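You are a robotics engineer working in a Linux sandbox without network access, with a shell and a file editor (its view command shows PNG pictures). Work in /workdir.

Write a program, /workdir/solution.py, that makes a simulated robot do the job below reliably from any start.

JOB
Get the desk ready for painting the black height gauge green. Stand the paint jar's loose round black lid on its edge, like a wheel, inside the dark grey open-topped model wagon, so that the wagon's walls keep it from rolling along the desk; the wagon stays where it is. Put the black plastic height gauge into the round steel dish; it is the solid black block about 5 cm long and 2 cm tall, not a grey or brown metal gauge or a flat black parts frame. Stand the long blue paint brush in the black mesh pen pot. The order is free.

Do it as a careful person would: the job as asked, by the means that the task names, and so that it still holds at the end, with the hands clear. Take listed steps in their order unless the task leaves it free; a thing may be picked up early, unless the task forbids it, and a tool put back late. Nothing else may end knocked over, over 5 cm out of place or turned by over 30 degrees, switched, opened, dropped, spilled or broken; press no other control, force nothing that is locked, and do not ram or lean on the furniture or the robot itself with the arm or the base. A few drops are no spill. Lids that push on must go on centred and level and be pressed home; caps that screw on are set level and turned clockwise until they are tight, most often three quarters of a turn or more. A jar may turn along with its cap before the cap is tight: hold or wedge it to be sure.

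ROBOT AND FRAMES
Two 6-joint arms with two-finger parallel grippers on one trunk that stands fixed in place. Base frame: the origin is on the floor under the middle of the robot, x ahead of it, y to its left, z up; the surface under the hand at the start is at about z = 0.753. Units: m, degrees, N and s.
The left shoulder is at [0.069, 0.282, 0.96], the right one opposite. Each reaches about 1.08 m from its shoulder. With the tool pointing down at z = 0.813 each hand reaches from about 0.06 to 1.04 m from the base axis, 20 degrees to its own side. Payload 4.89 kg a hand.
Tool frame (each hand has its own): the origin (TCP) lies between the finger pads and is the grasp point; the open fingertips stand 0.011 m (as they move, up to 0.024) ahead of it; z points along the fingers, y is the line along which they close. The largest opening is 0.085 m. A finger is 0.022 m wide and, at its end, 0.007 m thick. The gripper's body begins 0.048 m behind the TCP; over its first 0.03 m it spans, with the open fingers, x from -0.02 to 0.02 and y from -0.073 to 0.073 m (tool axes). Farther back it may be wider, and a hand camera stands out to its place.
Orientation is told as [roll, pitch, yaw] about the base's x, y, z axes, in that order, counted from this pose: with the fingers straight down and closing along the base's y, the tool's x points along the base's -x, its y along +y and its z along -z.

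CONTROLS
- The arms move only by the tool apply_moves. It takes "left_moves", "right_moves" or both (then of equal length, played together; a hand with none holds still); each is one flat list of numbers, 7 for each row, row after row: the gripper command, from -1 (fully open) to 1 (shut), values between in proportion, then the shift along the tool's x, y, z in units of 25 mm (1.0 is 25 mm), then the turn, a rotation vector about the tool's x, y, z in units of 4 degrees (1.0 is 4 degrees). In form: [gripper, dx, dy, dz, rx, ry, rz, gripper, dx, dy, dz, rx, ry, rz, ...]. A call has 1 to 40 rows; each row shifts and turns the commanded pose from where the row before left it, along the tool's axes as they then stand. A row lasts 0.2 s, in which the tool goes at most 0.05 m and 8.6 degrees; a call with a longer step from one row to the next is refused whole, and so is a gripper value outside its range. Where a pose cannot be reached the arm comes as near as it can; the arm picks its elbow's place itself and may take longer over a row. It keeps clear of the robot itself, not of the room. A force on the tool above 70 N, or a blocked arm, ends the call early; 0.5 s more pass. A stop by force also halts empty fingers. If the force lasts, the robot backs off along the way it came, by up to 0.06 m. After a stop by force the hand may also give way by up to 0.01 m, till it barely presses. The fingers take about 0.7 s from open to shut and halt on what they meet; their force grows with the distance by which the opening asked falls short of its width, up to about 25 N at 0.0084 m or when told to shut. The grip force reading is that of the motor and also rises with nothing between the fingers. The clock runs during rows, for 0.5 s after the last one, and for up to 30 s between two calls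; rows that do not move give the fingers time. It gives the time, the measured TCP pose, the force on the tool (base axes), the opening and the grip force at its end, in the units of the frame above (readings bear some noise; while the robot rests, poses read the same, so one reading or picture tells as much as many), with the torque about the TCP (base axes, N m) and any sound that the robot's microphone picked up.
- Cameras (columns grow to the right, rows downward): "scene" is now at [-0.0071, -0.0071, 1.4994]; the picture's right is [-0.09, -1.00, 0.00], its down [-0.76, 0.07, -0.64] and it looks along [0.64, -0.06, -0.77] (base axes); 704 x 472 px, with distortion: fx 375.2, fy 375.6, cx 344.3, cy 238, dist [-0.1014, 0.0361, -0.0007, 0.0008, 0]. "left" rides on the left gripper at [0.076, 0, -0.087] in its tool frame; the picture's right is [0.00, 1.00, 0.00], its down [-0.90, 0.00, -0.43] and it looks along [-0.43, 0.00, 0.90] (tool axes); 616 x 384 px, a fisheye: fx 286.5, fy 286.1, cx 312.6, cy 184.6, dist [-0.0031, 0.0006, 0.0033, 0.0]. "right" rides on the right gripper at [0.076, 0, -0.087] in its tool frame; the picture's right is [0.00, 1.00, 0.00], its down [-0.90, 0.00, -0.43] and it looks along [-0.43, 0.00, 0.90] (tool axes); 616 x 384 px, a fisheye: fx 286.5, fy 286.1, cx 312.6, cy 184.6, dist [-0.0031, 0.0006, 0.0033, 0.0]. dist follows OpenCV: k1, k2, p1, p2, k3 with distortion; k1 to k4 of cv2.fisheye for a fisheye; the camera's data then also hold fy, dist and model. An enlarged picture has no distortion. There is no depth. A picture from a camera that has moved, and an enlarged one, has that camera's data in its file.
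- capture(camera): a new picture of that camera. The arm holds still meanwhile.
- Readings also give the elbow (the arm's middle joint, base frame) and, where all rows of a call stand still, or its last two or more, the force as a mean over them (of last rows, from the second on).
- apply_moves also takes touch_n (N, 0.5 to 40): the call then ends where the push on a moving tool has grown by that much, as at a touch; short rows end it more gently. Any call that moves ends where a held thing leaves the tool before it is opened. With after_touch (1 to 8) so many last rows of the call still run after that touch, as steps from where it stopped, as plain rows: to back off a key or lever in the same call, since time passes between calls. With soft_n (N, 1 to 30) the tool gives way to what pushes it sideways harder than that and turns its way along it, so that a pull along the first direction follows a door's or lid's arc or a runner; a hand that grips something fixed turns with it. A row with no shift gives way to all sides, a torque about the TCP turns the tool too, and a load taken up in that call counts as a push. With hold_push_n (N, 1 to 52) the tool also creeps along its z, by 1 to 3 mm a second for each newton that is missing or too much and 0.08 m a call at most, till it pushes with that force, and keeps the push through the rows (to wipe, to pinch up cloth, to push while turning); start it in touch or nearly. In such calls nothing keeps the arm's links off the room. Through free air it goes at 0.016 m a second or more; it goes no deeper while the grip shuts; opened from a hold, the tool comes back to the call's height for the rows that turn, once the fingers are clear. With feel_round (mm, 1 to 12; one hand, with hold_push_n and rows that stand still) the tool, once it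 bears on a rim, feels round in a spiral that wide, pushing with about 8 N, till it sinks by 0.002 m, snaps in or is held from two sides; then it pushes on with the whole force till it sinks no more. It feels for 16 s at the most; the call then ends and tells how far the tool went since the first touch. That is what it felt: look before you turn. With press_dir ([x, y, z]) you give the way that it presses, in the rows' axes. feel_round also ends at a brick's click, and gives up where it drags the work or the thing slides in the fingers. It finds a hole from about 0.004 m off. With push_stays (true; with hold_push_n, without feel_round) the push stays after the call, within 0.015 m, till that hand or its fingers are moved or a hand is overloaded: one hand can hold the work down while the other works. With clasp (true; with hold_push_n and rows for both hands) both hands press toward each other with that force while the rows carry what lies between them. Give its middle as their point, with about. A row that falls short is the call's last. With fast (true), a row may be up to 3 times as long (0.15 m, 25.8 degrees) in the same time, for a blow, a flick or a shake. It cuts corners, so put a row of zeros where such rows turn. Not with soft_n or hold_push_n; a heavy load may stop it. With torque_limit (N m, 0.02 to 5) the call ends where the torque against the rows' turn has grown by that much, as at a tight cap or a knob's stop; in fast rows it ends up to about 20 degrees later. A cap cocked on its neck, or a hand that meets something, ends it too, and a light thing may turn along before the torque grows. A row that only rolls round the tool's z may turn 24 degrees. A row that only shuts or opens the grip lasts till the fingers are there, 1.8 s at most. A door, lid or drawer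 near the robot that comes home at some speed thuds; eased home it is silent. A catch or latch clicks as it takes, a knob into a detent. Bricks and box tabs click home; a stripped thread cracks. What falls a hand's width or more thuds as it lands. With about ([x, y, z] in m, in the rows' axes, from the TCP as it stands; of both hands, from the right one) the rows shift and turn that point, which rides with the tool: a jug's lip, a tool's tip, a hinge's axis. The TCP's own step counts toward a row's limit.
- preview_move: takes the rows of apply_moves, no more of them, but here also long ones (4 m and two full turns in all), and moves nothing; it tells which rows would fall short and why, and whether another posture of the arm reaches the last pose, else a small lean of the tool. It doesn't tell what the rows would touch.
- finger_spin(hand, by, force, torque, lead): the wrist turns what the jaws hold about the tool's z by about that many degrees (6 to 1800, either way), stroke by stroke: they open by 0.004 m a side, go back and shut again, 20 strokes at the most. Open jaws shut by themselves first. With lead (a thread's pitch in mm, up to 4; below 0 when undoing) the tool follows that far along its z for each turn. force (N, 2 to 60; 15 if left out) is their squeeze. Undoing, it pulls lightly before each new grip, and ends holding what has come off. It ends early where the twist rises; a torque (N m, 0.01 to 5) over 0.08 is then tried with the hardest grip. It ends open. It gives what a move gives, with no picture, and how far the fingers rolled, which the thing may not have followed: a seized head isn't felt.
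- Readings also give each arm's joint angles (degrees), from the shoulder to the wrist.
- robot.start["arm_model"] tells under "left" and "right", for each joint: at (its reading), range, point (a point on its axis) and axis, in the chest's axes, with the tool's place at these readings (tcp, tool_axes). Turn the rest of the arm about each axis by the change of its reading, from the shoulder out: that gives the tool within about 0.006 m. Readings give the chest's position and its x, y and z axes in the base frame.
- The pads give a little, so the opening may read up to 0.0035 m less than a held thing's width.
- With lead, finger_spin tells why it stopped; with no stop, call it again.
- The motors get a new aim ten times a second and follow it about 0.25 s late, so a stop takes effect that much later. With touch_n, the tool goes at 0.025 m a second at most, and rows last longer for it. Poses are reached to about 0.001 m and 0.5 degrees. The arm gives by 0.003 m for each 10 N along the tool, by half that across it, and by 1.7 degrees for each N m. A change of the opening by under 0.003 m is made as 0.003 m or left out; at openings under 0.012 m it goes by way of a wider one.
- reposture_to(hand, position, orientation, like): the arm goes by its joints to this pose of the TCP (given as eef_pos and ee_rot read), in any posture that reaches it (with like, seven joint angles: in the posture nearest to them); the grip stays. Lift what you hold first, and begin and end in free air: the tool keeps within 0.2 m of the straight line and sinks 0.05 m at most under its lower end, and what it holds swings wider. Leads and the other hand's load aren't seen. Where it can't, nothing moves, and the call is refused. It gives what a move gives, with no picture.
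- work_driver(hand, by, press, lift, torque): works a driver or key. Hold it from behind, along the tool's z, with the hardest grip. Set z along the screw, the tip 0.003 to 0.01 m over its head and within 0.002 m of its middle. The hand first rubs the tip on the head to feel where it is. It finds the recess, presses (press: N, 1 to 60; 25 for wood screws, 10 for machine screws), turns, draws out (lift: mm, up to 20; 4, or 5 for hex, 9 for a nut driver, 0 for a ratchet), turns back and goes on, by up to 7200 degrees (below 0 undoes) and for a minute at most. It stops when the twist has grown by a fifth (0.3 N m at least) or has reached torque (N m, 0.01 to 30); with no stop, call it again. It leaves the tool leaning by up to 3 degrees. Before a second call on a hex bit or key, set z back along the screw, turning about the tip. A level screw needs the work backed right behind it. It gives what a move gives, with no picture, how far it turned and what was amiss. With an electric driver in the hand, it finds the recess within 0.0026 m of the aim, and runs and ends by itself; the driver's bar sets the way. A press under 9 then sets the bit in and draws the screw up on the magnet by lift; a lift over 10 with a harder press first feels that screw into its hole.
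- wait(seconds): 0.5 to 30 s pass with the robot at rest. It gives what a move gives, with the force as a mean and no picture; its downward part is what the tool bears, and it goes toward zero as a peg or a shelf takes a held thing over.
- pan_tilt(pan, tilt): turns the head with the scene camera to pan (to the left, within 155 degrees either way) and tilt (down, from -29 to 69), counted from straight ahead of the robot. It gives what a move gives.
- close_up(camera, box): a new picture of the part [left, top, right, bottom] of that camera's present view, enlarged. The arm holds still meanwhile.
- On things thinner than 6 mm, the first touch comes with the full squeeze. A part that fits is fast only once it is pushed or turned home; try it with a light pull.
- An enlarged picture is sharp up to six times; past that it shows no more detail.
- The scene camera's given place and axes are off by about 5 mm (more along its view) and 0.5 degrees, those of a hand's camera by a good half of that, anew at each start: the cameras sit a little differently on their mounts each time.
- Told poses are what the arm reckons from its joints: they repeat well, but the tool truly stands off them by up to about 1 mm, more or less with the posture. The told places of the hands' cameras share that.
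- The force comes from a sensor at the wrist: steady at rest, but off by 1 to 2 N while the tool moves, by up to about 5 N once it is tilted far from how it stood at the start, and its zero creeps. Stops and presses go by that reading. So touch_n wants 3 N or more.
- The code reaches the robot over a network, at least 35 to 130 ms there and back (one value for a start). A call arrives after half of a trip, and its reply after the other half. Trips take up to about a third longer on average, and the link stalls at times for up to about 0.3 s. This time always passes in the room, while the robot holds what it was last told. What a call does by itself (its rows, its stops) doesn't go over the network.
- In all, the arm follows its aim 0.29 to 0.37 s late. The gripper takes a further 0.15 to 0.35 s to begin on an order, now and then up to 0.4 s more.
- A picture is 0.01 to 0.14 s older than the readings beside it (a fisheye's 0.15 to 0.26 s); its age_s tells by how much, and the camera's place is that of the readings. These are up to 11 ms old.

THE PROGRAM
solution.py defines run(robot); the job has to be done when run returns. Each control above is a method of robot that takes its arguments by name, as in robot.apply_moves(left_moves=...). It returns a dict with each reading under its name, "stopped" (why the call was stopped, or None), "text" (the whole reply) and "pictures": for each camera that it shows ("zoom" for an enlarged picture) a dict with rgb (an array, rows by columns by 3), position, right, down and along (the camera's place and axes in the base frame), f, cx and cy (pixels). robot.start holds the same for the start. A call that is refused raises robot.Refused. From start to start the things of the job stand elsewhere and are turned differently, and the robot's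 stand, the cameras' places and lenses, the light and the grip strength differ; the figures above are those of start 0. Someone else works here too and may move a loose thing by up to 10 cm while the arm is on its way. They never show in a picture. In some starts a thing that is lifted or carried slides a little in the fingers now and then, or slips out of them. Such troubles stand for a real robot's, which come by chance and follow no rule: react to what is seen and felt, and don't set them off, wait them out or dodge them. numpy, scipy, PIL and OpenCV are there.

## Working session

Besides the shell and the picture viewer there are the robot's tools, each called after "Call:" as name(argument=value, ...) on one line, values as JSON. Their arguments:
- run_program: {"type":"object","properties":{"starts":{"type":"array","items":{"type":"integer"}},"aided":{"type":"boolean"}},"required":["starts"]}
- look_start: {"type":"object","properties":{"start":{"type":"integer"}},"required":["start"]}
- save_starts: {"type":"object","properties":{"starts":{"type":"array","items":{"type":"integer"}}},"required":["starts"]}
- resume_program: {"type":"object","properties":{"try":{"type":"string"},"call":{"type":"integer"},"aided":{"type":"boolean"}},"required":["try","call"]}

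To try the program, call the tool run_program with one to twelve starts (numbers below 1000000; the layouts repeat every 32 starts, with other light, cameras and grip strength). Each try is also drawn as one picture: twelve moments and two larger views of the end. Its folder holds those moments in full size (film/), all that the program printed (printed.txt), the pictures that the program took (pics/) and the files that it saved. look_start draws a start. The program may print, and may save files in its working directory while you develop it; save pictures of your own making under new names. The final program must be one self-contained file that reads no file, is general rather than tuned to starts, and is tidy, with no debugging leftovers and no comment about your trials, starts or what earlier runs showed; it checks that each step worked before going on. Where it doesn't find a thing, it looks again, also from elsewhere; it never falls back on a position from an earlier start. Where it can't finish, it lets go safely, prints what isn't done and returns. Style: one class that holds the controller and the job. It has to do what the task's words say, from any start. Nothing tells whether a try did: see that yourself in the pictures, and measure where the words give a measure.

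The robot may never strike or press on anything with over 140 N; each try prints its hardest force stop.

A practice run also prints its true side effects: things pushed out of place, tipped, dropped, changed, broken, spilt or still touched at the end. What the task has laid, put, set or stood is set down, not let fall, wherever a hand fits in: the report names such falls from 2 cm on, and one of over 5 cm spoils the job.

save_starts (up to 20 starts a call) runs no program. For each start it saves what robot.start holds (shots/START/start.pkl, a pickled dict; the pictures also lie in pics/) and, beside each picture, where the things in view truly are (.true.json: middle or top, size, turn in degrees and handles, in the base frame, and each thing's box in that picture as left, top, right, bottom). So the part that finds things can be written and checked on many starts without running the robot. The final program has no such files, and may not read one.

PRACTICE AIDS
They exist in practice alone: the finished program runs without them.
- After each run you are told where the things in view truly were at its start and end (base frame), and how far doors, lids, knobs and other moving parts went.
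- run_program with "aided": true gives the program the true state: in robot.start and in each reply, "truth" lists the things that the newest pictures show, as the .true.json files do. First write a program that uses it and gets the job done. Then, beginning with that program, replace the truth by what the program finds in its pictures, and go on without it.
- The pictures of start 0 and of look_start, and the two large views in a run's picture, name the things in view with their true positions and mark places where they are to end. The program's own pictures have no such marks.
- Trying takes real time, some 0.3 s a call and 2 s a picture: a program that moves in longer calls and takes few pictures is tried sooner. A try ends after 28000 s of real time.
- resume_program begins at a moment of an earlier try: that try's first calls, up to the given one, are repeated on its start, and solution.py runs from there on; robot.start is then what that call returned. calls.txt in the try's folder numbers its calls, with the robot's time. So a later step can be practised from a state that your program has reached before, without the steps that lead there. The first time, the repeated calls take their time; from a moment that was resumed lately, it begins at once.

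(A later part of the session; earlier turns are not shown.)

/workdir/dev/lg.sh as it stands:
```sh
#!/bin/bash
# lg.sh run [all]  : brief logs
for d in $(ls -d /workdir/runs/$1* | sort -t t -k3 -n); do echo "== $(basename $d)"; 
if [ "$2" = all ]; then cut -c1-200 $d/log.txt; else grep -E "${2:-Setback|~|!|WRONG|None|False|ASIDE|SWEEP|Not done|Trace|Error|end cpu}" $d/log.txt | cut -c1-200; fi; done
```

Call:
run_program(starts=[210,211,212,213,214,215,216,217,218,219,220,221], aided=false)

```text
start 210: the program ran to its end; ended at 298 s after 205 calls; force stops 0; side effects: none; picture: runs/027_start210/film.png
truly, at the start (base frame, m): green paint lid middle [0.382, 0.0, 0.755], turned -90.0 degrees; open wagon floor top [0.575, 0.069, 0.765], turned -79.0 degrees; black height gauge middle [0.769, -0.202, 0.763], turned 86.0 degrees; dish top [0.515, -0.278, 0.764], turned -88.0 degrees; art brush middle [0.444, 0.104, 0.755], turned 171.0 degrees; pen pot middle [0.475, 0.361, 0.799], turned -141.0 degrees; desk lamp head middle [0.966, 0.179, 1.17], turned to -0.0 degrees (shut -25.0, open 50.0); tweezers middle [0.703, 0.234, 0.757], turned -58.0 degrees; tweezers leg middle [0.705, 0.239, 0.757], turned to -0.0 degrees (shut 0.0, open 5.0); green paint jar middle [0.575, -0.118, 0.77], turned 63.0 degrees; steel parts dish middle [0.515, -0.278, 0.771], turned -88.0 degrees; sprue offcut middle [0.503, -0.287, 0.765], turned -53.0 degrees; cross screwdriver middle [0.82, 0.41, 0.765], turned -4.0 degrees; pencil middle [0.86, 0.375, 0.754], turned 1.0 degrees; open wagon middle [0.575, 0.069, 0.767], turned -79.0 degrees; zip bag middle [0.813, -0.102, 0.754], its own corners [[0.786, -0.079, 0.753], [0.794, -0.131, 0.754],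 [0.839, -0.124, 0.754], [0.832, -0.073, 0.753]], 100% lying open
truly, at the end (base frame, m): green paint lid middle [0.575, 0.071, 0.781], turned -80.0 degrees; open wagon floor top [0.575, 0.069, 0.765], turned -79.0 degrees; black height gauge middle [0.498, -0.256, 0.774], turned 45.0 degrees; dish top [0.515, -0.278, 0.764], turned -88.0 degrees; art brush middle [0.479, 0.331, 0.847], turned -79.0 degrees; pen pot middle [0.475, 0.361, 0.799], turned -141.0 degrees
truly, parts that move: desk lamp head turns from -25 (shut) to 50 (open) degrees: -0 at the start, -0 to -0 on the way, -0 at the end; tweezers leg turns from 0 (shut) to 5 (open) degrees: -0 at the start, -0 to -0 on the way, -0 at the end; open wagon axle turns from 0 (shut) to 360 (open) degrees: -0 at the start, -0 to -0 on the way, -0 at the end; open wagon axle turns from 0 (shut) to 360 (open) degrees: -0 at the start, -0 to -0 on the way, -0 at the end; keyboard fn key slides from 0 (shut) to 4 (open) mm: -0 at the start, -0 to -0 on the way, -0 at the end; keyboard menu key slides from 0 (shut) to 4 (open) mm: -0 at the start, -0 to -0 on the way, -0 at the end; keyboard second alt key slides from 0 (shut) to 4 (open) mm: -0 at the start, -0 to -0 on the way, -0 at the end; keyboard second ctrl key slides from 0 (shut) to 4 (open) mm: -0 at the start, -0 to -0 on the way, -0 at the end
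Setback: the left hand stopped: stopped in row 5 (left hand): the held thing left the tool; the commanded pose is now the measured one.
The lid stands in the wagon, the gauge lies in the dish and the brush stands in the pot.

start 211: the program ran to its end; ended at 208 s after 153 calls; force stops 0; side effects: none; picture: runs/027_start211/film.png
truly, at the start (base frame, m): green paint lid middle [0.382, 0.0, 0.755], turned -90.0 degrees; open wagon floor top [0.584, 0.174, 0.765], turned -33.0 degrees; black height gauge middle [0.728, -0.237, 0.763], turned -146.0 degrees; dish top [0.457, -0.427, 0.764], turned -34.0 degrees; art brush middle [0.432, 0.218, 0.755], turned 58.0 degrees; pen pot middle [0.522, 0.499, 0.799], turned -31.0 degrees; open wagon middle [0.584, 0.174, 0.767], turned -33.0 degrees; green paint jar middle [0.51, -0.107, 0.77], turned -134.0 degrees; tweezers middle [0.703, 0.234, 0.757], turned -58.0 degrees; tweezers leg middle [0.705, 0.239, 0.757], turned to -0.0 degrees (shut 0.0, open 5.0); sprue offcut middle [0.455, -0.412, 0.765], turned -14.0 degrees; steel parts dish middle [0.457, -0.427, 0.771], turned -34.0 degrees; sprue offcut middle [0.457, -0.442, 0.765], turned 1.0 degrees; desk lamp head middle [0.966, 0.179, 1.17], turned to -0.0 degrees (shut -25.0, open 50.0); zip bag middle [0.813, -0.102, 0.754], its own corners [[0.786, -0.079, 0.753], [0.794, -0.131, 0.754], [0.839, -0.124, 0.754], [0.832, -0.073, 0.753]], 100% lying open; model shunter middle [0.71, -0.535, 0.794], turned -90.0 degrees
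truly, at the end (base frame, m): green paint lid middle [0.585, 0.174, 0.781], turned -34.0 degrees; open wagon floor top [0.584, 0.174, 0.765], turned -33.0 degrees; black height gauge middle [0.491, -0.429, 0.774], turned -90.0 degrees; dish top [0.457, -0.427, 0.764], turned -34.0 degrees; art brush middle [0.532, 0.471, 0.847], turned -69.0 degrees; pen pot middle [0.522, 0.499, 0.799], turned -31.0 degrees; sprue offcut middle [0.455, -0.412, 0.765], turned -14.0 degrees; sprue offcut middle [0.457, -0.442, 0.765], turned 1.0 degrees; steel parts dish middle [0.457, -0.427, 0.771], turned -34.0 degrees
truly, parts that move: tweezers leg turns from 0 (shut) to 5 (open) degrees: -0 at the start, -0 to -0 on the way, -0 at the end; desk lamp head turns from -25 (shut) to 50 (open) degrees: -0 at the start, -0 to -0 on the way, -0 at the end; keyboard second ctrl key slides from 0 (shut) to 4 (open) mm: -0 at the start, -0 to -0 on the way, -0 at the end; keyboard back arrow key slides from 0 (shut) to 4 (open) mm: -0 at the start, -0 to -0 on the way, -0 at the end; keyboard menu key slides from 0 (shut) to 4 (open) mm: -0 at the start, -0 to -0 on the way, -0 at the end; keyboard down arrow key slides from 0 (shut) to 4 (open) mm: -0 at the start, -0 to -0 on the way, -0 at the end; keyboard fn key slides from 0 (shut) to 4 (open) mm: -0 at the start, -0 to -0 on the way, -0 at the end; keyboard forward arrow key slides from 0 (shut) to 4 (open) mm: -0 at the start, -0 to -0 on the way, -0 at the end
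The lid stands in the wagon, the gauge lies in the dish and the brush stands in the pot.

start 212: the program ran to its end; ended at 264 s after 194 calls; force stops 0; side effects: none; picture: runs/027_start212/film.png
truly, at the start (base frame, m): green paint lid middle [0.382, 0.0, 0.755], turned -90.0 degrees; open wagon floor top [0.556, -0.001, 0.765], turned 55.0 degrees; black height gauge middle [0.786, 0.192, 0.763], turned 85.0 degrees; dish top [0.46, -0.488, 0.764], turned 0.0 degrees; art brush middle [0.437, 0.185, 0.755], turned 163.0 degrees; pen pot middle [0.503, 0.353, 0.799], turned -51.0 degrees; green paint jar middle [0.403, -0.24, 0.77], turned 139.0 degrees; open wagon middle [0.556, -0.001, 0.767], turned 55.0 degrees; sprue offcut middle [0.45, -0.476, 0.765], turned 20.0 degrees; tweezers middle [0.703, 0.234, 0.757], turned -58.0 degrees; tweezers leg middle [0.705, 0.239, 0.757], turned to -0.0 degrees (shut 0.0, open 5.0); steel parts dish middle [0.46, -0.488, 0.771], turned 0.0 degrees; sprue offcut middle [0.468, -0.5, 0.765], turned 35.0 degrees; zip bag middle [0.813, -0.102, 0.754], its own corners [[0.786, -0.079, 0.753], [0.794, -0.131, 0.754], [0.839, -0.124, 0.754], [0.832, -0.073, 0.753]], 100% lying open; model shunter middle [0.71, -0.535, 0.794], turned -90.0 degrees; leaflet bag middle [0.832, -0.119, 0.753], its own corners [[0.792, -0.077, 0.753], [0.787, -0.155, 0.753], [0.871, -0.16, 0.753], [0.876, -0.083, 0.753]], 100% lying open
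truly, at the end (base frame, m): green paint lid middle [0.555, 0.001, 0.781], turned 56.0 degrees; open wagon floor top [0.556, -0.001, 0.765], turned 55.0 degrees; black height gauge middle [0.482, -0.471, 0.774], turned 120.0 degrees; dish top [0.46, -0.488, 0.764], turned 0.0 degrees; art brush middle [0.508, 0.324, 0.846], turned -81.0 degrees; pen pot middle [0.503, 0.353, 0.799], turned -51.0 degrees; sprue offcut middle [0.45, -0.476, 0.765], turned 20.0 degrees; steel parts dish middle [0.46, -0.488, 0.771], turned 0.0 degrees; sprue offcut middle [0.468, -0.5, 0.765], turned 35.0 degrees
truly, parts that move: tweezers leg turns from 0 (shut) to 5 (open) degrees: -0 at the start, -0 to -0 on the way, -0 at the end; number pad one key slides from 0 (shut) to 3 (open) mm: -0 at the start, -0 to -0 on the way, -0 at the end; number pad zero key slides from 0 (shut) to 3 (open) mm: -0 at the start, -0 to -0 on the way, -0 at the end; number pad four key slides from 0 (shut) to 3 (open) mm: -0 at the start, -0 to -0 on the way, -0 at the end; number pad two key slides from 0 (shut) to 3 (open) mm: -0 at the start, -0 to -0 on the way, -0 at the end; number pad seven key slides from 0 (shut) to 3 (open) mm: -0 at the start, -0 to -0 on the way, -0 at the end; speed knob turns from 0 (shut) to 270 (open) degrees: 0 at the start, 0 to 0 on the way, 0 at the end; direction slider slides from 0 (shut) to 18 (open) mm: 18 at the start, 18 to 18 on the way, 18 at the end
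The lid stands in the wagon, the gauge lies in the dish and the brush stands in the pot.

start 213: the program ran to its end; ended at 294 s after 216 calls; force stops 0; side effects: none; picture: runs/027_start213/film.png
truly, at the start (base frame, m): green paint lid middle [0.382, 0.0, 0.755], turned -90.0 degrees; open wagon floor top [0.547, -0.023, 0.765], turned 62.0 degrees; black height gauge middle [0.739, -0.132, 0.763], turned -82.0 degrees; dish top [0.532, -0.279, 0.764], turned -7.0 degrees; art brush middle [0.439, 0.069, 0.755], turned 15.0 degrees; pen pot middle [0.492, 0.288, 0.799], turned -80.0 degrees; tweezers middle [0.703, 0.234, 0.757], turned -58.0 degrees; tweezers leg middle [0.705, 0.239, 0.757], turned to -0.0 degrees (shut 0.0, open 5.0); sprue offcut middle [0.524, -0.266, 0.765], turned 13.0 degrees; sprue offcut middle [0.538, -0.292, 0.765], turned 28.0 degrees; desk lamp head middle [0.966, 0.179, 1.17], turned to -0.0 degrees (shut -25.0, open 50.0); steel parts dish middle [0.532, -0.279, 0.771], turned -7.0 degrees; cross screwdriver middle [0.82, 0.41, 0.765], turned -4.0 degrees; green paint jar middle [0.456, -0.127, 0.77], turned -102.0 degrees; pencil middle [0.86, 0.375, 0.754], turned 1.0 degrees; small screwdriver middle [0.74, 0.555, 0.754], turned 28.0 degrees
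truly, at the end (base frame, m): green paint lid middle [0.548, -0.023, 0.781], turned -118.0 degrees; open wagon floor top [0.547, -0.023, 0.765], turned 62.0 degrees; black height gauge middle [0.509, -0.293, 0.774], turned -60.0 degrees; dish top [0.532, -0.279, 0.764], turned -7.0 degrees; art brush middle [0.498, 0.258, 0.847], turned -85.0 degrees; pen pot middle [0.492, 0.288, 0.799], turned -80.0 degrees
truly, parts that move: tweezers leg turns from 0 (shut) to 5 (open) degrees: -0 at the start, -0 to -0 on the way, -0 at the end; desk lamp head turns from -25 (shut) to 50 (open) degrees: -0 at the start, -0 to -0 on the way, -0 at the end; keyboard fn key slides from 0 (shut) to 4 (open) mm: -0 at the start, -0 to -0 on the way, -0 at the end; keyboard menu key slides from 0 (shut) to 4 (open) mm: -0 at the start, -0 to -0 on the way, -0 at the end; keyboard second alt key slides from 0 (shut) to 4 (open) mm: -0 at the start, -0 to -0 on the way, -0 at the end; keyboard second ctrl key slides from 0 (shut) to 4 (open) mm: -0 at the start, -0 to -0 on the way, -0 at the end; speed knob turns from 0 (shut) to 270 (open) degrees: 0 at the start, 0 to 0 on the way, 0 at the end; keyboard forward arrow key slides from 0 (shut) to 4 (open) mm: -0 at the start, -0 to -0 on the way, -0 at the end
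Setback: the brush does not stay in one place.
The lid stands in the wagon, the gauge lies in the dish and the brush stands in the pot.

start 214: the program ran to its end; ended at 227 s after 174 calls; force stops 0; side effects: none; picture: runs/027_start214/film.png
truly, at the start (base frame, m): green paint lid middle [0.382, 0.05, 0.755], turned -90.0 degrees; open wagon floor top [0.622, 0.073, 0.765], turned -92.0 degrees; black height gauge middle [0.709, -0.185, 0.763], turned -127.0 degrees; dish top [0.556, -0.318, 0.764], turned 62.0 degrees; art brush middle [0.44, 0.218, 0.755], turned -20.0 degrees; pen pot middle [0.447, 0.446, 0.799], turned 53.0 degrees; steel parts dish middle [0.556, -0.318, 0.771], turned 62.0 degrees; green paint jar middle [0.491, 0.009, 0.77], turned 29.0 degrees; desk lamp head middle [0.966, 0.229, 1.17], turned to -0.0 degrees (shut -25.0, open 50.0); tweezers middle [0.703, 0.284, 0.757], turned -58.0 degrees; open wagon middle [0.622, 0.073, 0.767], turned -92.0 degrees; tweezers leg middle [0.705, 0.289, 0.757], turned to -0.0 degrees (shut 0.0, open 5.0); model shunter middle [0.71, -0.485, 0.794], turned -90.0 degrees
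truly, at the end (base frame, m): green paint lid middle [0.575, 0.123, 0.755], turned 10.0 degrees; open wagon floor top [0.622, 0.073, 0.765], turned -92.0 degrees; black height gauge middle [0.55, -0.291, 0.774], turned -165.0 degrees; dish top [0.556, -0.318, 0.764], turned 62.0 degrees; art brush middle [0.459, 0.419, 0.847], turned -68.0 degrees; pen pot middle [0.447, 0.446, 0.799], turned 54.0 degrees
truly, parts that move: desk lamp head turns from -25 (shut) to 50 (open) degrees: -0 at the start, -0 to -0 on the way, -0 at the end; tweezers leg turns from 0 (shut) to 5 (open) degrees: -0 at the start, -0 to -0 on the way, -0 at the end; open wagon axle turns from 0 (shut) to 360 (open) degrees: 0 at the start, 0 to 0 on the way, 0 at the end; open wagon axle turns from 0 (shut) to 360 (open) degrees: 0 at the start, 0 to 0 on the way, 0 at the end; keyboard second ctrl key slides from 0 (shut) to 4 (open) mm: -0 at the start, -0 to -0 on the way, -0 at the end; keyboard menu key slides from 0 (shut) to 4 (open) mm: -0 at the start, -0 to -0 on the way, -0 at the end; keyboard back arrow key slides from 0 (shut) to 4 (open) mm: -0 at the start, -0 to -0 on the way, -0 at the end; keyboard down arrow key slides from 0 (shut) to 4 (open) mm: -0 at the start, -0 to -0 on the way, -0 at the end
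Setback: the left hand stopped: stopped in row 16 (left hand): the held thing left the tool; the commanded pose is now the measured one.
The lid stands in the wagon, the gauge lies in the dish and the brush stands in the pot.

start 215: the program ran to its end; ended at 335 s after 255 calls; force stops 0; side effects: none; picture: runs/027_start215/film.png
truly, at the start (base frame, m): green paint lid middle [0.382, 0.05, 0.755], turned -90.0 degrees; open wagon floor top [0.463, 0.086, 0.765], turned 52.0 degrees; black height gauge middle [0.682, 0.002, 0.763], turned 97.0 degrees; dish top [0.563, -0.305, 0.764], turned 56.0 degrees; art brush middle [0.539, 0.473, 0.755], turned -56.0 degrees; pen pot middle [0.492, 0.235, 0.799], turned -7.0 degrees; green paint jar middle [0.532, -0.018, 0.77], turned -128.0 degrees; steel parts dish middle [0.563, -0.305, 0.771], turned 56.0 degrees; tweezers middle [0.703, 0.284, 0.757], turned -58.0 degrees; desk lamp head middle [0.966, 0.229, 1.17], turned to -0.0 degrees (shut -25.0, open 50.0); tweezers leg middle [0.705, 0.289, 0.757], turned to -0.0 degrees (shut 0.0, open 5.0); open wagon middle [0.463, 0.086, 0.767], turned 52.0 degrees; cross screwdriver middle [0.82, 0.46, 0.765], turned -4.0 degrees; small screwdriver middle [0.74, 0.605, 0.754], turned 28.0 degrees
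truly, at the end (base frame, m): green paint lid middle [0.454, 0.077, 0.781], turned -126.0 degrees; open wagon floor top [0.463, 0.086, 0.765], turned 52.0 degrees; black height gauge middle [0.556, -0.275, 0.774], turned -165.0 degrees; dish top [0.563, -0.305, 0.764], turned 56.0 degrees; art brush middle [0.535, 0.164, 0.847], turned -98.0 degrees; pen pot middle [0.536, 0.195, 0.799], turned -4.0 degrees
truly, parts that move: desk lamp head turns from -25 (shut) to 50 (open) degrees: -0 at the start, -0 to -0 on the way, -0 at the end; tweezers leg turns from 0 (shut) to 5 (open) degrees: -0 at the start, -0 to -0 on the way, -0 at the end; keyboard forward arrow key slides from 0 (shut) to 4 (open) mm: -0 at the start, -0 to -0 on the way, -0 at the end; keyboard down arrow key slides from 0 (shut) to 4 (open) mm: -0 at the start, -0 to -0 on the way, -0 at the end; speed knob turns from 0 (shut) to 270 (open) degrees: 0 at the start, 0 to 0 on the way, 0 at the end; keyboard back arrow key slides from 0 (shut) to 4 (open) mm: -0 at the start, -0 to -0 on the way, -0 at the end; keyboard second ctrl key slides from 0 (shut) to 4 (open) mm: -0 at the start, -0 to -0 on the way, -0 at the end; ink pad lid turns from 0 (shut) to 178 (open) degrees: 178 at the start, 178 to 178 on the way, 178 at the end
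Setback: the left hand stopped: stopped in row 16 (left hand): the held thing left the tool; the commanded pose is now the measured one.
Setback: the left hand stopped: stopped in row 11 (left hand): the held thing left the tool; the commanded pose is now the measured one.
Setback: the left hand stopped: stopped in row 3 (left hand): the held thing left the tool; the commanded pose is now the measured one.
The lid stands in the wagon, the gauge lies in the dish and the brush stands in the pot.

start 216: the program ran to its end; ended at 256 s after 187 calls; force stops 0; side effects: none; picture: runs/027_start216/film.png
truly, at the start (base frame, m): green paint lid middle [0.382, 0.0, 0.755], turned -90.0 degrees; open wagon floor top [0.442, -0.108, 0.765], turned -120.0 degrees; black height gauge middle [0.743, -0.152, 0.763], turned -57.0 degrees; dish top [0.51, -0.42, 0.764], turned -99.0 degrees; art brush middle [0.439, 0.146, 0.755], turned 6.0 degrees; pen pot middle [0.592, 0.534, 0.799], turned 78.0 degrees; green paint jar middle [0.446, -0.278, 0.77], turned 84.0 degrees; tweezers middle [0.703, 0.234, 0.757], turned -58.0 degrees; steel parts dish middle [0.51, -0.42, 0.771], turned -99.0 degrees; sprue offcut middle [0.497, -0.426, 0.765], turned -64.0 degrees; tweezers leg middle [0.705, 0.239, 0.757], turned to -0.0 degrees (shut 0.0, open 5.0); model shunter middle [0.71, -0.535, 0.794], turned -90.0 degrees; open wagon middle [0.442, -0.108, 0.767], turned -120.0 degrees
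truly, at the end (base frame, m): green paint lid middle [0.444, -0.107, 0.781], turned -119.0 degrees; open wagon floor top [0.442, -0.108, 0.765], turned -120.0 degrees; black height gauge middle [0.524, -0.442, 0.774], turned 30.0 degrees; dish top [0.51, -0.42, 0.764], turned -99.0 degrees; art brush middle [0.602, 0.506, 0.847], turned -74.0 degrees; pen pot middle [0.592, 0.534, 0.799], turned 78.0 degrees; sprue offcut middle [0.497, -0.426, 0.765], turned -64.0 degrees; steel parts dish middle [0.51, -0.42, 0.771], turned -99.0 degrees
truly, parts that move: tweezers leg turns from 0 (shut) to 5 (open) degrees: -0 at the start, -0 to -0 on the way, -0 at the end; keyboard menu key slides from 0 (shut) to 4 (open) mm: -0 at the start, -0 to -0 on the way, -0 at the end; keyboard fn key slides from 0 (shut) to 4 (open) mm: -0 at the start, -0 to -0 on the way, -0 at the end; keyboard second ctrl key slides from 0 (shut) to 4 (open) mm: -0 at the start, -0 to -0 on the way, -0 at the end; keyboard second alt key slides from 0 (shut) to 4 (open) mm: -0 at the start, -0 to -0 on the way, -0 at the end; keyboard back arrow key slides from 0 (shut) to 4 (open) mm: -0 at the start, -0 to -0 on the way, -0 at the end; keyboard down arrow key slides from 0 (shut) to 4 (open) mm: -0 at the start, -0 to -0 on the way, -0 at the end; speed knob turns from 0 (shut) to 270 (open) degrees: 0 at the start, 0 to 0 on the way, 0 at the end
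Setback: the gauge is not where the head saw it.
The lid stands in the wagon, the gauge lies in the dish and the brush stands in the pot.

start 217: the program ran to its end; ended at 268 s after 188 calls; force stops 0; side effects: none; picture: runs/027_start217/film.png
truly, at the start (base frame, m): green paint lid middle [0.332, 0.0, 0.755], turned -90.0 degrees; open wagon floor top [0.543, 0.183, 0.765], turned -49.0 degrees; black height gauge middle [0.624, -0.118, 0.763], turned -171.0 degrees; dish top [0.385, -0.503, 0.764], turned -86.0 degrees; art brush middle [0.384, 0.166, 0.755], turned 27.0 degrees; pen pot middle [0.503, 0.324, 0.799], turned 162.0 degrees; open wagon middle [0.543, 0.183, 0.767], turned -49.0 degrees; green paint jar middle [0.498, -0.147, 0.77], turned -105.0 degrees; desk lamp head middle [0.916, 0.179, 1.17], turned to -0.0 degrees (shut -25.0, open 50.0); tweezers middle [0.653, 0.234, 0.757], turned -58.0 degrees; tweezers leg middle [0.655, 0.239, 0.757], turned to -0.0 degrees (shut 0.0, open 5.0)
truly, at the end (base frame, m): green paint lid middle [0.544, 0.182, 0.781], turned -50.0 degrees; open wagon floor top [0.543, 0.183, 0.765], turned -49.0 degrees; black height gauge middle [0.412, -0.515, 0.774], turned -121.0 degrees; dish top [0.385, -0.503, 0.764], turned -86.0 degrees; art brush middle [0.51, 0.295, 0.847], turned -80.0 degrees; pen pot middle [0.503, 0.324, 0.799], turned 162.0 degrees
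truly, parts that move: desk lamp head turns from -25 (shut) to 50 (open) degrees: -0 at the start, -0 to -0 on the way, -0 at the end; tweezers leg turns from 0 (shut) to 5 (open) degrees: -0 at the start, -0 to -0 on the way, -0 at the end; speed knob turns from 0 (shut) to 270 (open) degrees: 0 at the start, 0 to 0 on the way, 0 at the end; direction slider slides from 0 (shut) to 18 (open) mm: 18 at the start, 18 to 18 on the way, 18 at the end; throttle power key slides from 0 (shut) to 2 (open) mm: -0 at the start, -0 to -0 on the way, -0 at the end; ink pad lid turns from 0 (shut) to 178 (open) degrees: 178 at the start, 178 to 178 on the way, 178 at the end
Setback: the left hand stopped: stopped in row 20 (left hand): the held thing left the tool; the commanded pose is now the measured one.
The lid stands in the wagon, the gauge lies in the dish and the brush stands in the pot.

start 218: the program ran to its end; ended at 1015 s after 738 calls; force stops 0; side effects: pen pot was pushed out of place; picture: runs/027_start218/film.png
truly, at the start (base frame, m): green paint lid middle [0.432, -0.05, 0.755], turned -90.0 degrees; open wagon floor top [0.612, 0.167, 0.765], turned 169.0 degrees; black height gauge middle [0.826, -0.245, 0.763], turned -46.0 degrees; dish top [0.519, -0.25, 0.764], turned 134.0 degrees; art brush middle [0.436, 0.35, 0.755], turned 80.0 degrees; pen pot middle [0.47, 0.131, 0.799], turned -11.0 degrees; open wagon middle [0.612, 0.167, 0.767], turned 169.0 degrees; tweezers middle [0.753, 0.184, 0.757], turned -58.0 degrees; tweezers leg middle [0.755, 0.189, 0.757], turned to -0.0 degrees (shut 0.0, open 5.0); sprue offcut middle [0.522, -0.236, 0.765], turned 169.0 degrees; sprue offcut middle [0.517, -0.266,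 0.765], turned 154.0 degrees; steel parts dish middle [0.519, -0.25, 0.771], turned 134.0 degrees; green paint jar middle [0.534, -0.089, 0.77], turned -85.0 degrees; cross screwdriver middle [0.87, 0.36, 0.765], turned -4.0 degrees; scratched height gauge middle [0.795, -0.031, 0.759], turned 180.0 degrees; desk lamp head middle [1.016, 0.129, 1.17], turned to -0.0 degrees (shut -25.0, open 50.0)
truly, at the end (base frame, m): green paint lid middle [0.629, 0.167, 0.781], turned -12.0 degrees; open wagon floor top [0.631, 0.163, 0.765], turned 169.0 degrees; black height gauge middle [0.492, -0.244, 0.774], turned -105.0 degrees; dish top [0.519, -0.25, 0.764], turned 134.0 degrees; art brush middle [0.499, 0.128, 0.755], turned 90.0 degrees; pen pot middle [0.639, 0.234, 0.799], turned -16.0 degrees
truly, parts that move: tweezers leg turns from 0 (shut) to 5 (open) degrees: -0 at the start, -0 to -0 on the way, -0 at the end; desk lamp head turns from -25 (shut) to 50 (open) degrees: -0 at the start, -0 to -0 on the way, -0 at the end; keyboard second ctrl key slides from 0 (shut) to 4 (open) mm: -0 at the start, -0 to -0 on the way, -0 at the end; keyboard menu key slides from 0 (shut) to 4 (open) mm: -0 at the start, -0 to -0 on the way, -0 at the end; keyboard back arrow key slides from 0 (shut) to 4 (open) mm: -0 at the start, -0 to -0 on the way, -0 at the end; keyboard fn key slides from 0 (shut) to 4 (open) mm: -0 at the start, -0 to -0 on the way, -0 at the end; keyboard down arrow key slides from 0 (shut) to 4 (open) mm: -0 at the start, -0 to -0 on the way, -0 at the end; keyboard second shift key slides from 0 (shut) to 4 (open) mm: -0 at the start, -0 to -0 on the way, -0 at the end
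Setback: the left hand has no clear way.
Setback: the left hand has no clear way.
Setback: the left hand has no clear way.
Setback: the left hand has no clear way.
Setback: the left hand has no clear way.
Setback: the left hand has no clear way.
Setback: the left hand stopped: stopped in row 9 (left hand): the held thing left the tool; the commanded pose is now the measured one.
Setback: the left hand fell short of its pose.
Setback: the left hand fell short of its pose.
Setback: the brush is not where the head saw it.
Setback: the left hand stopped: stopped in row 22 (left hand): the force on the tool changed by as much as was asked; the commanded pose now lies on the row's line, as far along as the tool got.
Setback: the left hand stopped: stopped in row 22 (left hand): the force on the tool changed by as much as was asked; the commanded pose now lies on the row's line, as far along as the tool got.
Setback: the left hand stopped: stopped in row 23 (left hand): the force on the tool changed by as much as was asked; the commanded pose now lies on the row's line, as far along as the tool got.
Setback: the left hand stopped: stopped in row 7 (left hand): the held thing left the tool; the commanded pose is now the measured one.
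Setback: the brush is not properly in the left hand.
Setback: the left hand stopped: stopped in row 23 (left hand): the force on the tool changed by as much as was asked; the commanded pose now lies on the row's line, as far along as the tool got.
Setback: the left hand stopped: stopped in row 22 (left hand): the force on the tool changed by as much as was asked; the commanded pose now lies on the row's line, as far along as the tool got.
Setback: the left hand stopped: stopped in row 22 (left hand): the force on the tool changed by as much as was asked; the commanded pose now lies on the row's line, as far along as the tool got.
Not done: the brush is not in the pot.

start 219: the program ran to its end; ended at 301 s after 229 calls; force stops 0; side effects: none; picture: runs/027_start219/film.png
truly, at the start (base frame, m): green paint lid middle [0.432, 0.05, 0.755], turned -90.0 degrees; open wagon floor top [0.592, 0.029, 0.765], turned -144.0 degrees; black height gauge middle [0.707, 0.111, 0.763], turned 2.0 degrees; dish top [0.493, -0.387, 0.764], turned -145.0 degrees; art brush middle [0.651, 0.325, 0.755], turned 99.0 degrees; pen pot middle [0.483, 0.426, 0.799], turned 13.0 degrees; open wagon middle [0.592, 0.029, 0.767], turned -144.0 degrees; green paint jar middle [0.468, -0.202, 0.77], turned -59.0 degrees; scratched height gauge middle [0.795, 0.069, 0.759], turned 180.0 degrees; studded height gauge middle [0.816, 0.034, 0.759], turned -82.0 degrees
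truly, at the end (base frame, m): green paint lid middle [0.591, 0.027, 0.781], turned -144.0 degrees; open wagon floor top [0.592, 0.028, 0.765], turned -144.0 degrees; black height gauge middle [0.504, -0.359, 0.772], turned -15.0 degrees; dish top [0.493, -0.387, 0.764], turned -145.0 degrees; art brush middle [0.489, 0.396, 0.847], turned -73.0 degrees; pen pot middle [0.483, 0.426, 0.799], turned 13.0 degrees; steel parts dish middle [0.493, -0.387, 0.771], turned -145.0 degrees
truly, parts that move: tweezers leg turns from 0 (shut) to 5 (open) degrees: -0 at the start, -0 to -0 on the way, -0 at the end; speed knob turns from 0 (shut) to 270 (open) degrees: 0 at the start, 0 to 0 on the way, 0 at the end; direction slider slides from 0 (shut) to 18 (open) mm: 18 at the start, 18 to 18 on the way, 18 at the end; throttle power key slides from 0 (shut) to 2 (open) mm: -0 at the start, -0 to -0 on the way, -0 at the end; ink pad lid turns from 0 (shut) to 178 (open) degrees: 178 at the start, 178 to 178 on the way, 178 at the end
Setback: the right hand stopped: stopped in row 18 (right hand): the held thing left the tool; the commanded pose is now the measured one.
Setback: the left hand stopped: stopped in row 5 (left hand): the held thing left the tool; the commanded pose is now the measured one.
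The lid stands in the wagon, the gauge lies in the dish and the brush stands in the pot.

start 220: the program ran to its end; ended at 463 s after 391 calls; force stops 0; side effects: none; picture: runs/027_start220/film.png
truly, at the start (base frame, m): green paint lid middle [0.382, 0.0, 0.755], turned -90.0 degrees; open wagon floor top [0.478, -0.05, 0.765], turned -104.0 degrees; black height gauge middle [0.733, -0.189, 0.763], turned 43.0 degrees; dish top [0.452, -0.323, 0.764], turned 178.0 degrees; art brush middle [0.528, 0.104, 0.755], turned 159.0 degrees; pen pot middle [0.406, 0.458, 0.799], turned -74.0 degrees; green paint jar middle [0.539, -0.214, 0.77], turned -165.0 degrees; open wagon middle [0.478, -0.05, 0.767], turned -104.0 degrees; sprue offcut middle [0.444, -0.311, 0.765], turned -147.0 degrees; steel parts dish middle [0.452, -0.323, 0.771], turned 178.0 degrees; tweezers middle [0.703, 0.234, 0.757], turned -58.0 degrees; tweezers leg middle [0.705, 0.239, 0.757], turned to -0.0 degrees (shut 0.0, open 5.0); desk lamp head middle [0.966, 0.179, 1.17], turned to -0.0 degrees (shut -25.0, open 50.0)
truly, at the end (base frame, m): green paint lid middle [0.48, -0.04, 0.781], turned 76.0 degrees; open wagon floor top [0.478, -0.05, 0.765], turned -104.0 degrees; black height gauge middle [0.428, -0.339, 0.774], turned -60.0 degrees; dish top [0.452, -0.323, 0.764], turned 178.0 degrees; art brush middle [0.414, 0.429, 0.847], turned -66.0 degrees; pen pot middle [0.406, 0.458, 0.799], turned -74.0 degrees; sprue offcut middle [0.444, -0.311, 0.765], turned -147.0 degrees; steel parts dish middle [0.452, -0.323, 0.771], turned 178.0 degrees
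truly, parts that move: tweezers leg turns from 0 (shut) to 5 (open) degrees: -0 at the start, -0 to -0 on the way, -0 at the end; desk lamp head turns from -25 (shut) to 50 (open) degrees: -0 at the start, -0 to -0 on the way, -0 at the end; open wagon axle turns from 0 (shut) to 360 (open) degrees: -0 at the start, -0 to -0 on the way, -0 at the end; keyboard fn key slides from 0 (shut) to 4 (open) mm: -0 at the start, -0 to -0 on the way, -0 at the end; keyboard second alt key slides from 0 (shut) to 4 (open) mm: -0 at the start, -0 to -0 on the way, -0 at the end; keyboard menu key slides from 0 (shut) to 4 (open) mm: -0 at the start, -0 to -0 on the way, -0 at the end; keyboard second ctrl key slides from 0 (shut) to 4 (open) mm: -0 at the start, -0 to -0 on the way, -0 at the end; keyboard back arrow key slides from 0 (shut) to 4 (open) mm: -0 at the start, -0 to -0 on the way, -0 at the end
Setback: the right hand stopped: stopped in row 5 (right hand): the held thing left the tool; the commanded pose is now the measured one.
Setback: the right hand stopped: stopped in row 6 (right hand): the held thing left the tool; the commanded pose is now the measured one.
Setback: the left hand stopped: stopped in row 5 (left hand): the held thing left the tool; the commanded pose is now the measured one.
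Setback: the left hand stopped: stopped in row 11 (left hand): the held thing left the tool; the commanded pose is now the measured one.
The lid stands in the wagon, the gauge lies in the dish and the brush stands in the pot.

start 221: the program ran to its end; ended at 267 s after 194 calls; force stops 0; side effects: none; picture: runs/027_start221/film.png
truly, at the start (base frame, m): green paint lid middle [0.432, 0.0, 0.755], turned -90.0 degrees; open wagon floor top [0.607, -0.016, 0.765], turned 84.0 degrees; black height gauge middle [0.76, -0.143, 0.763], turned -17.0 degrees; dish top [0.549, -0.269, 0.764], turned -81.0 degrees; art brush middle [0.466, 0.209, 0.755], turned 112.0 degrees; pen pot middle [0.622, 0.415, 0.799], turned -151.0 degrees; tweezers middle [0.753, 0.234, 0.757], turned -58.0 degrees; tweezers leg middle [0.755, 0.239, 0.757], turned to -0.0 degrees (shut 0.0, open 5.0); cross screwdriver middle [0.87, 0.41, 0.765], turned -4.0 degrees; small screwdriver middle [0.79, 0.555, 0.754], turned 28.0 degrees; green paint jar middle [0.485, -0.106, 0.77], turned -105.0 degrees; desk lamp head middle [1.016, 0.179, 1.17], turned to -0.0 degrees (shut -25.0, open 50.0); pencil middle [0.91, 0.375, 0.754], turned 1.0 degrees; sprue offcut middle [0.559, -0.257, 0.765], turned -61.0 degrees; steel parts dish middle [0.549, -0.269, 0.771], turned -81.0 degrees; sprue offcut middle [0.538, -0.279, 0.765], turned -46.0 degrees
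truly, at the end (base frame, m): green paint lid middle [0.609, -0.015, 0.781], turned -96.0 degrees; open wagon floor top [0.607, -0.016, 0.765], turned 84.0 degrees; black height gauge middle [0.573, -0.291, 0.774], turned 44.0 degrees; dish top [0.549, -0.269, 0.764], turned -81.0 degrees; art brush middle [0.622, 0.385, 0.847], turned -82.0 degrees; pen pot middle [0.622, 0.415, 0.799], turned -151.0 degrees
truly, parts that move: tweezers leg turns from 0 (shut) to 5 (open) degrees: -0 at the start, -0 to -0 on the way, -0 at the end; desk lamp head turns from -25 (shut) to 50 (open) degrees: -0 at the start, -0 to -0 on the way, -0 at the end; open wagon axle turns from 0 (shut) to 360 (open) degrees: 0.8 at the start, 0.8 to 0.8 on the way, 0.8 at the end; open wagon axle turns from 0 (shut) to 360 (open) degrees: 0.8 at the start, 0.8 to 0.8 on the way, 0.8 at the end; keyboard fn key slides from 0 (shut) to 4 (open) mm: -0 at the start, -0 to -0 on the way, -0 at the end; keyboard second alt key slides from 0 (shut) to 4 (open) mm: -0 at the start, -0 to -0 on the way, -0 at the end; ink pad lid turns from 0 (shut) to 178 (open) degrees: 178 at the start, 178 to 178 on the way, 178 at the end; scale tare button slides from 0 (shut) to 2 (open) mm: -0 at the start, -0 to -0 on the way, -0 at the end
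Setback: the brush is not where the head saw it.
The lid stands in the wagon, the gauge lies in the dish and the brush stands in the pot.
```

View /workdir/runs/027_start214/film.png

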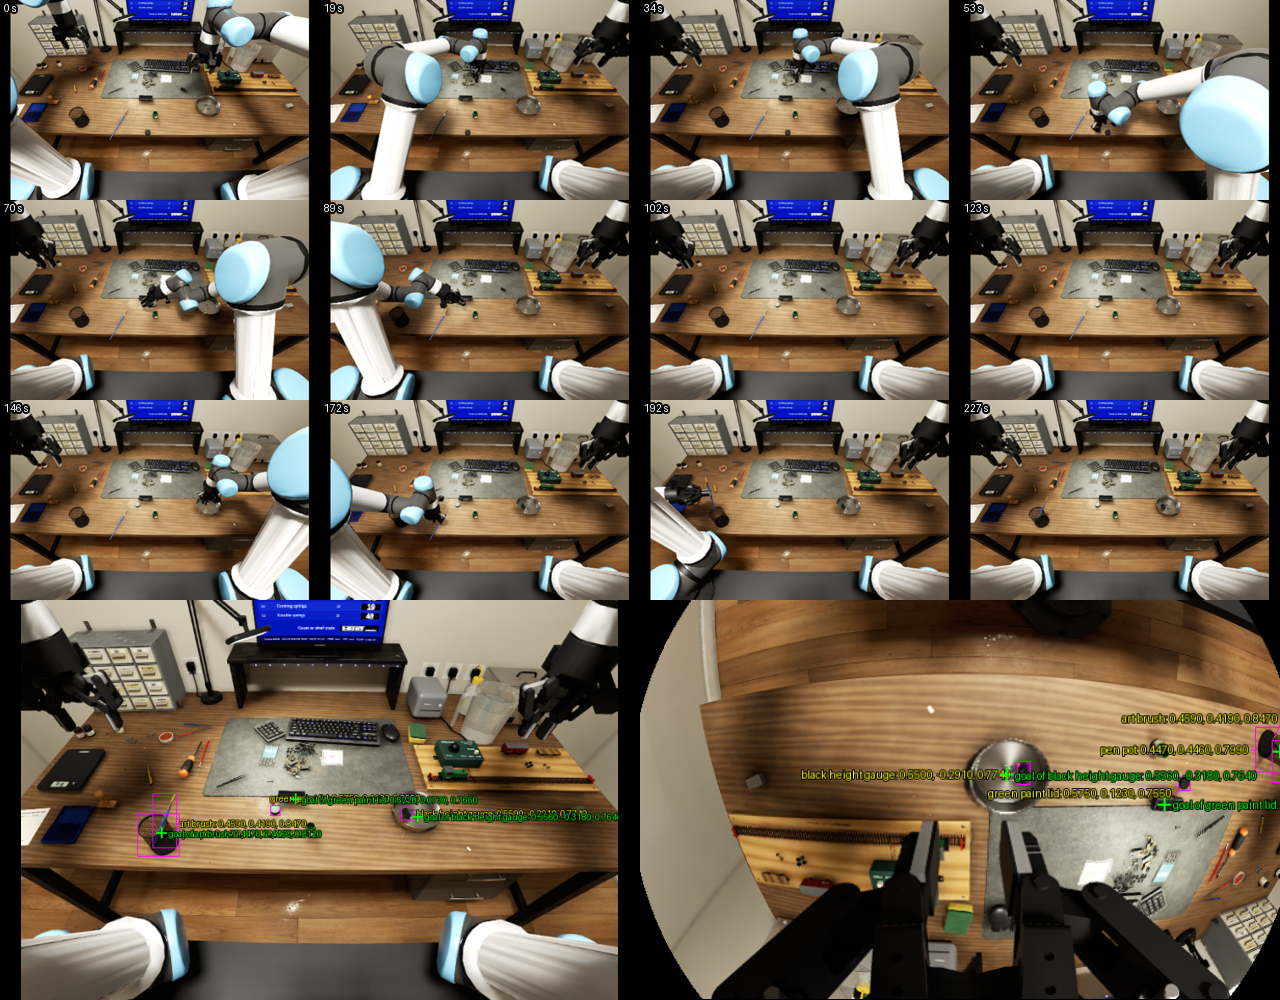

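View /workdir/runs/027_start218/film.png

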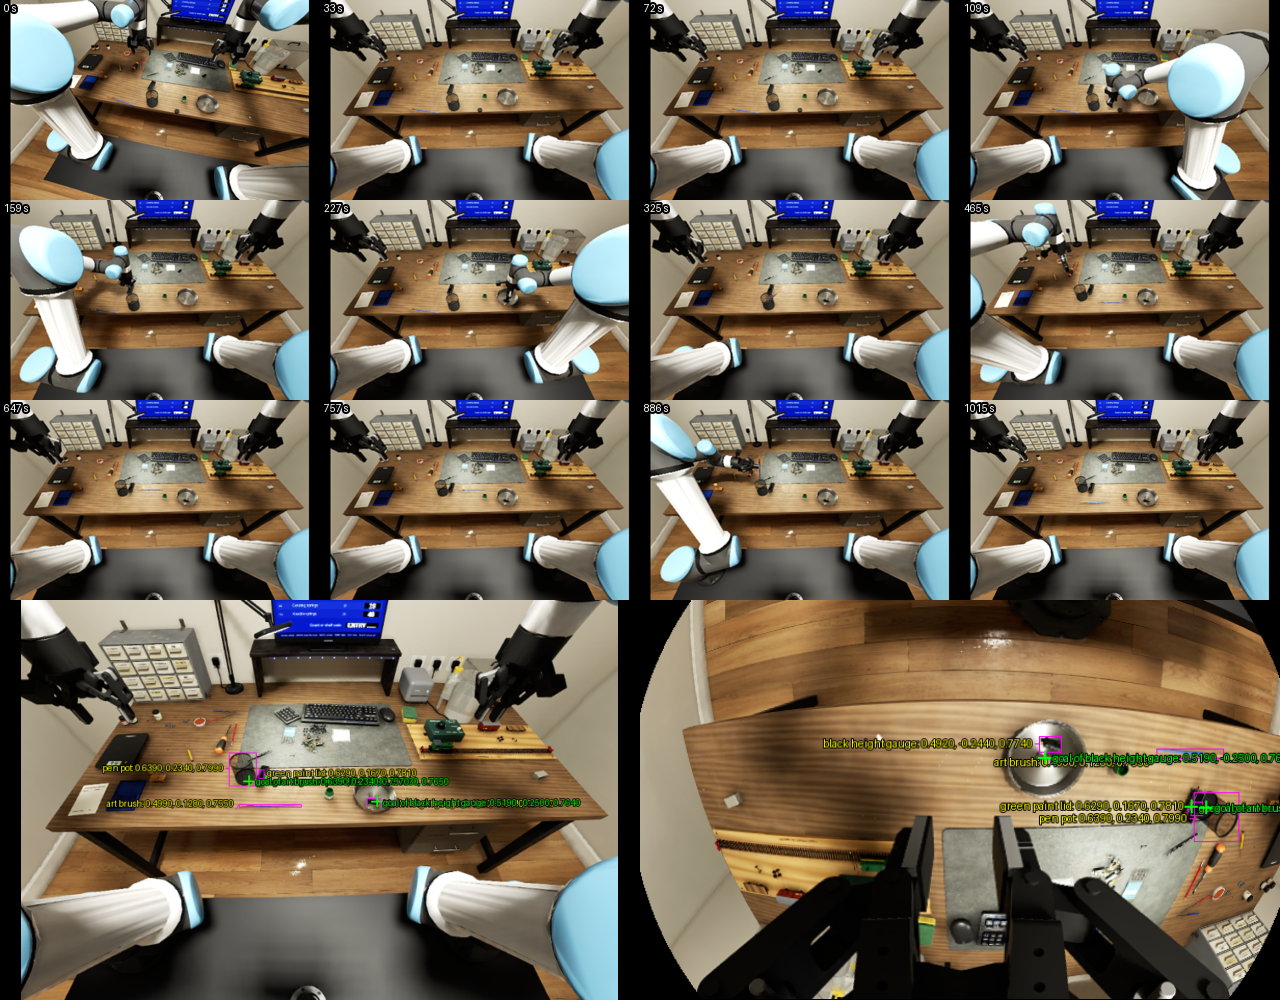

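```bash
cd /workdir; cp -r src src_027; ls runs/027_start214 runs/027_start214/pics | head -100; cat dev/hook.py; cat dev/b2.sh
```

```text
runs/027_start214:
calls.txt
film
film.png
pics
printed.txt
solution.py

runs/027_start214/pics:
000_left.json
000_left.png
000_right.json
000_right.png
000_scene.json
000_scene.png
005_zoom.json
005_zoom.png
006_zoom.json
006_zoom.png
008_zoom.json
008_zoom.png
009_zoom.json
009_zoom.png
010_zoom.json
010_zoom.png
011_zoom.json
011_zoom.png
012_zoom.json
012_zoom.png
016_zoom.json
016_zoom.png
019_zoom.json
019_zoom.png
023_zoom.json
023_zoom.png
029_zoom.json
029_zoom.png
032_zoom.json
032_zoom.png
036_zoom.json
036_zoom.png
039_zoom.json
039_zoom.png
041_zoom.json
041_zoom.png
042_zoom.json
042_zoom.png
043_zoom.json
043_zoom.png
044_zoom.json
044_zoom.png
045_zoom.json
045_zoom.png
046_zoom.json
046_zoom.png
047_zoom.json
047_zoom.png
048_zoom.json
048_zoom.png
050_zoom.json
050_zoom.png
051_zoom.json
051_zoom.png
056_zoom.json
056_zoom.png
057_zoom.json
057_zoom.png
058_zoom.json
058_zoom.png
094_zoom.json
094_zoom.png
095_zoom.json
095_zoom.png
096_zoom.json
096_zoom.png
097_zoom.json
097_zoom.png
098_zoom.json
098_zoom.png
099_zoom.json
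099_zoom.png
100_zoom.json
100_zoom.png
101_zoom.json
101_zoom.png
102_zoom.json
102_zoom.png
103_zoom.json
103_zoom.png
104_zoom.json
104_zoom.png
105_zoom.json
105_zoom.png
110_zoom.json
110_zoom.png
114_zoom.json
114_zoom.png
115_zoom.json
115_zoom.png
116_zoom.json


# ---- development hook
import pickle, time, traceback
NAMES={'lid':'green paint lid','wheel':'green paint lid','gauge':'black height gauge','wagon':'open wagon floor','pot':'pen pot','dish':'dish','jar':'green paint jar','brush':'art brush'}
LOG=open('log.txt','w')
def print(*a): LOG.write(' '.join(str(x) for x in a)+'\n'); LOG.flush()
def extra(j,log,wrapm,T): pass
def run(robot):
    T={}; data=[]; calls=[0]; t0=time.process_time(); held={}
    def where(): return '>'.join([f.name for f in traceback.extract_stack() if f.name not in('g','run','where','upd','play','drive','persist','<module>','stow','<lambda>')][-3:])
    def upd(r):
        for t in r.get('truth',[]):
            n=t['name']; c=t.get('centre',t.get('top'))
            if n in T and n in NAMES.values():
                o=T[n].get('centre',T[n].get('top'))
                if np.linalg.norm(np.subtract(c,o))>0.004 and n not in [NAMES[l.name] for l in j.load.values() if l]: print('   ~ truth',calls[0],where(),n,o,'->',c,t.get('yaw'),t.get('tilt'))
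            T[n]=t
        for h,l in j.load.items():
            if not l: held.pop(h,None)
            elif h+'_eef_pos' in r:
                t=[t for t in r.get('truth',[]) if t['name']==NAMES[l.name]]
                if t:
                    p=np.array(r[h+'_eef_pos']); R=Rotation.from_euler('xyz',r[h+'_ee_rot'],degrees=True).as_matrix()@FINGERS_DOWN
                    loc=(np.array(t[0]['centre'])-p)@R
                    if h in held and np.linalg.norm(loc-held[h])>0.0035: print('   ~ slid',calls[0],where(),l.name,np.round(held[h]*1e3),'->',np.round(loc*1e3),'op',r[h+'_opening'])
                    held[h]=loc
    class Rb:
        def __getattr__(s,n):
            f=getattr(robot,n)
            if n in('start','Refused'): return f
            def g(**k):
                calls[0]+=1; r=f(**k); upd(r)
                if r.get('stopped') and 'as much as was asked' not in r['stopped']: print('   ! stopped',calls[0],where(),r['stopped'][:70],[r[h+'_eef_pos'] for h in HANDS if h in r['stopped']],'t',r['time_s'])
                return r
            return g
    j=DeskJob(Rb()); upd(robot.start)
    def wrapm(name,after=None,before=None):
        f=getattr(j,name)
        def g(*a,**k):
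            if before: before(*a,**k)
            r=f(*a,**k)
            if after: after(r,*a,**k)
            return r
        setattr(j,name,g)
    def log(*a): print('[%d %.0fs]'%(calls[0],j.state['time_s']),*a)
    last={}
    def a_pic(r,cam,pts):
        last.update(cam=cam)
        data.append(dict(call=calls[0],cam=cam,pic={**r,'rgb':cv2.imencode('.jpg',r['rgb'],[1,97,cv2.IMWRITE_JPEG_SAMPLING_FACTOR,cv2.IMWRITE_JPEG_SAMPLING_FACTOR_444])[1]},pts=np.array(pts),state={k:v for k,v in j.state.items() if k not in('pictures','text','truth')},err=dict(j.mount_error),front=j.front,slopes=dict(j.slopes),
                         truth=dict(T),places=dict(j.places),covers=dict(j.covers),load={h:l and tuple(l) for h,l in j.load.items()},stack=[f.name for f in traceback.extract_stack() if f.name not in('g','a_pic','run')][-7:]))
    wrapm('picture',a_pic)
    def a_spot(r,view,name,centre,reach,lenience=0):
        if 'find_brush_slope' in where(): return
        if (np.max(reach)>0.125 or np.max(reach)<0.011) and last['cam']=='scene': return
        e=''
        if r and NAMES[name] in T:
            t=T[NAMES[name]]; c=t.get('centre',t.get('top')); e='err %+.1f %+.1f %+.0f'%((r[1]-c[0])*1e3,(r[2]-c[1])*1e3,np.degrees(wrap(r[3]-np.radians(t['yaw']),KINDS[name].period)) if KINDS[name].period else 0)
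            if apart(r[1:3],c)>0.012: e+=' WRONG'
        log('see',last['cam'],name,'%.2f (%.3f %.3f %.0f)'%(*r[:3],np.degrees(r[3])) if r else None,e)
    wrapm('spot',a_spot)
    wrapm('grip',lambda r,h,o: o==0 and log('shut',h,r))
    wrapm('feel',lambda r,h,g,*a,**k: log('feel',h,'short %.1f'%(r*1e3),np.round(j.pose(h)[0],4)))
    wrapm('release',lambda r,h,s: log('released',h))
    wrapm('put_aside',before=lambda h,n: log('ASIDE',h))
    wrapm('drag',before=lambda h,n: log('DRAG',h,n))
    wrapm('find_brush_slope',lambda r: log('SLOPE %.0f'%np.degrees(j.slopes['brush']),np.round(j.places['brush'],3),T['art brush']['centre'],T['art brush']['yaw']))
    wrapm('draw_clear',lambda r,h: log('CLEAR',np.round(j.pose(h)[0],3)),lambda h: log('clear?',np.round(j.pose(h)[0],3),'%.4f'%j.gap(*j.hand_balls(j.pose(h),0.01,j.load[h]),j.posts())))
    wrapm('sweep',before=lambda n: log('SWEEP',n))
    wrapm('solve_mounts',lambda r,shots,spot: log('cal',np.round(spot,2),'front %.3f'%j.front,{k:np.round(v*1e3,1).tolist() for k,v in j.mount_error.items()}))
    wrapm('measure_held_brush',lambda r,h: log('held',*[np.round(v,3) for v in j.held_brush(h)]))
    for n in HOMES: wrapm('sees_%s_stowed'%n,lambda r,views,n=n: log('check',n,len(views),r,T.get(NAMES[n],{}).get('centre'),T.get(NAMES[n],{}).get('tilt')))
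    wrapm('free_lid',before=lambda: log('FREE',np.round(j.places['lid'],3),T[NAMES['lid']]['centre']))
    extra(j,log,wrapm,T)
    try: j.run()
    except Exception: print(traceback.format_exc())
    log('end cpu %.0f'%(time.process_time()-t0),[(T[NAMES[n]]['centre'],T[NAMES[n]]['tilt']) for n in HOMES if NAMES[n] in T])
    pickle.dump(data,open('views.pkl','wb'))
#!/bin/bash
/workdir/dev/lg.sh $1 "DROP|PARK|FREE|DRAG|SLOPE|Setback|!|WRONG|ASIDE|SWEEP|Not done|Trace|Error|line [0-9]|~ truth|end cpu" | grep -v -E "see scene (pot|gauge).*WRONG|forced drop|hand stopped: the held" | sed -E 's/Setback: //; s/ [0-9]+s\]/]/; s/stopped in row [0-9]+ \(.{4,5} hand\): //; s/; the comma.*\[\[/ [[/' | cut -c1-150 | awk '{k=$0; gsub(/[-+0-9.]+/,"",k); if ($0 ~ /^==/) delete seen; if (seen[k]++<3) print}'
```

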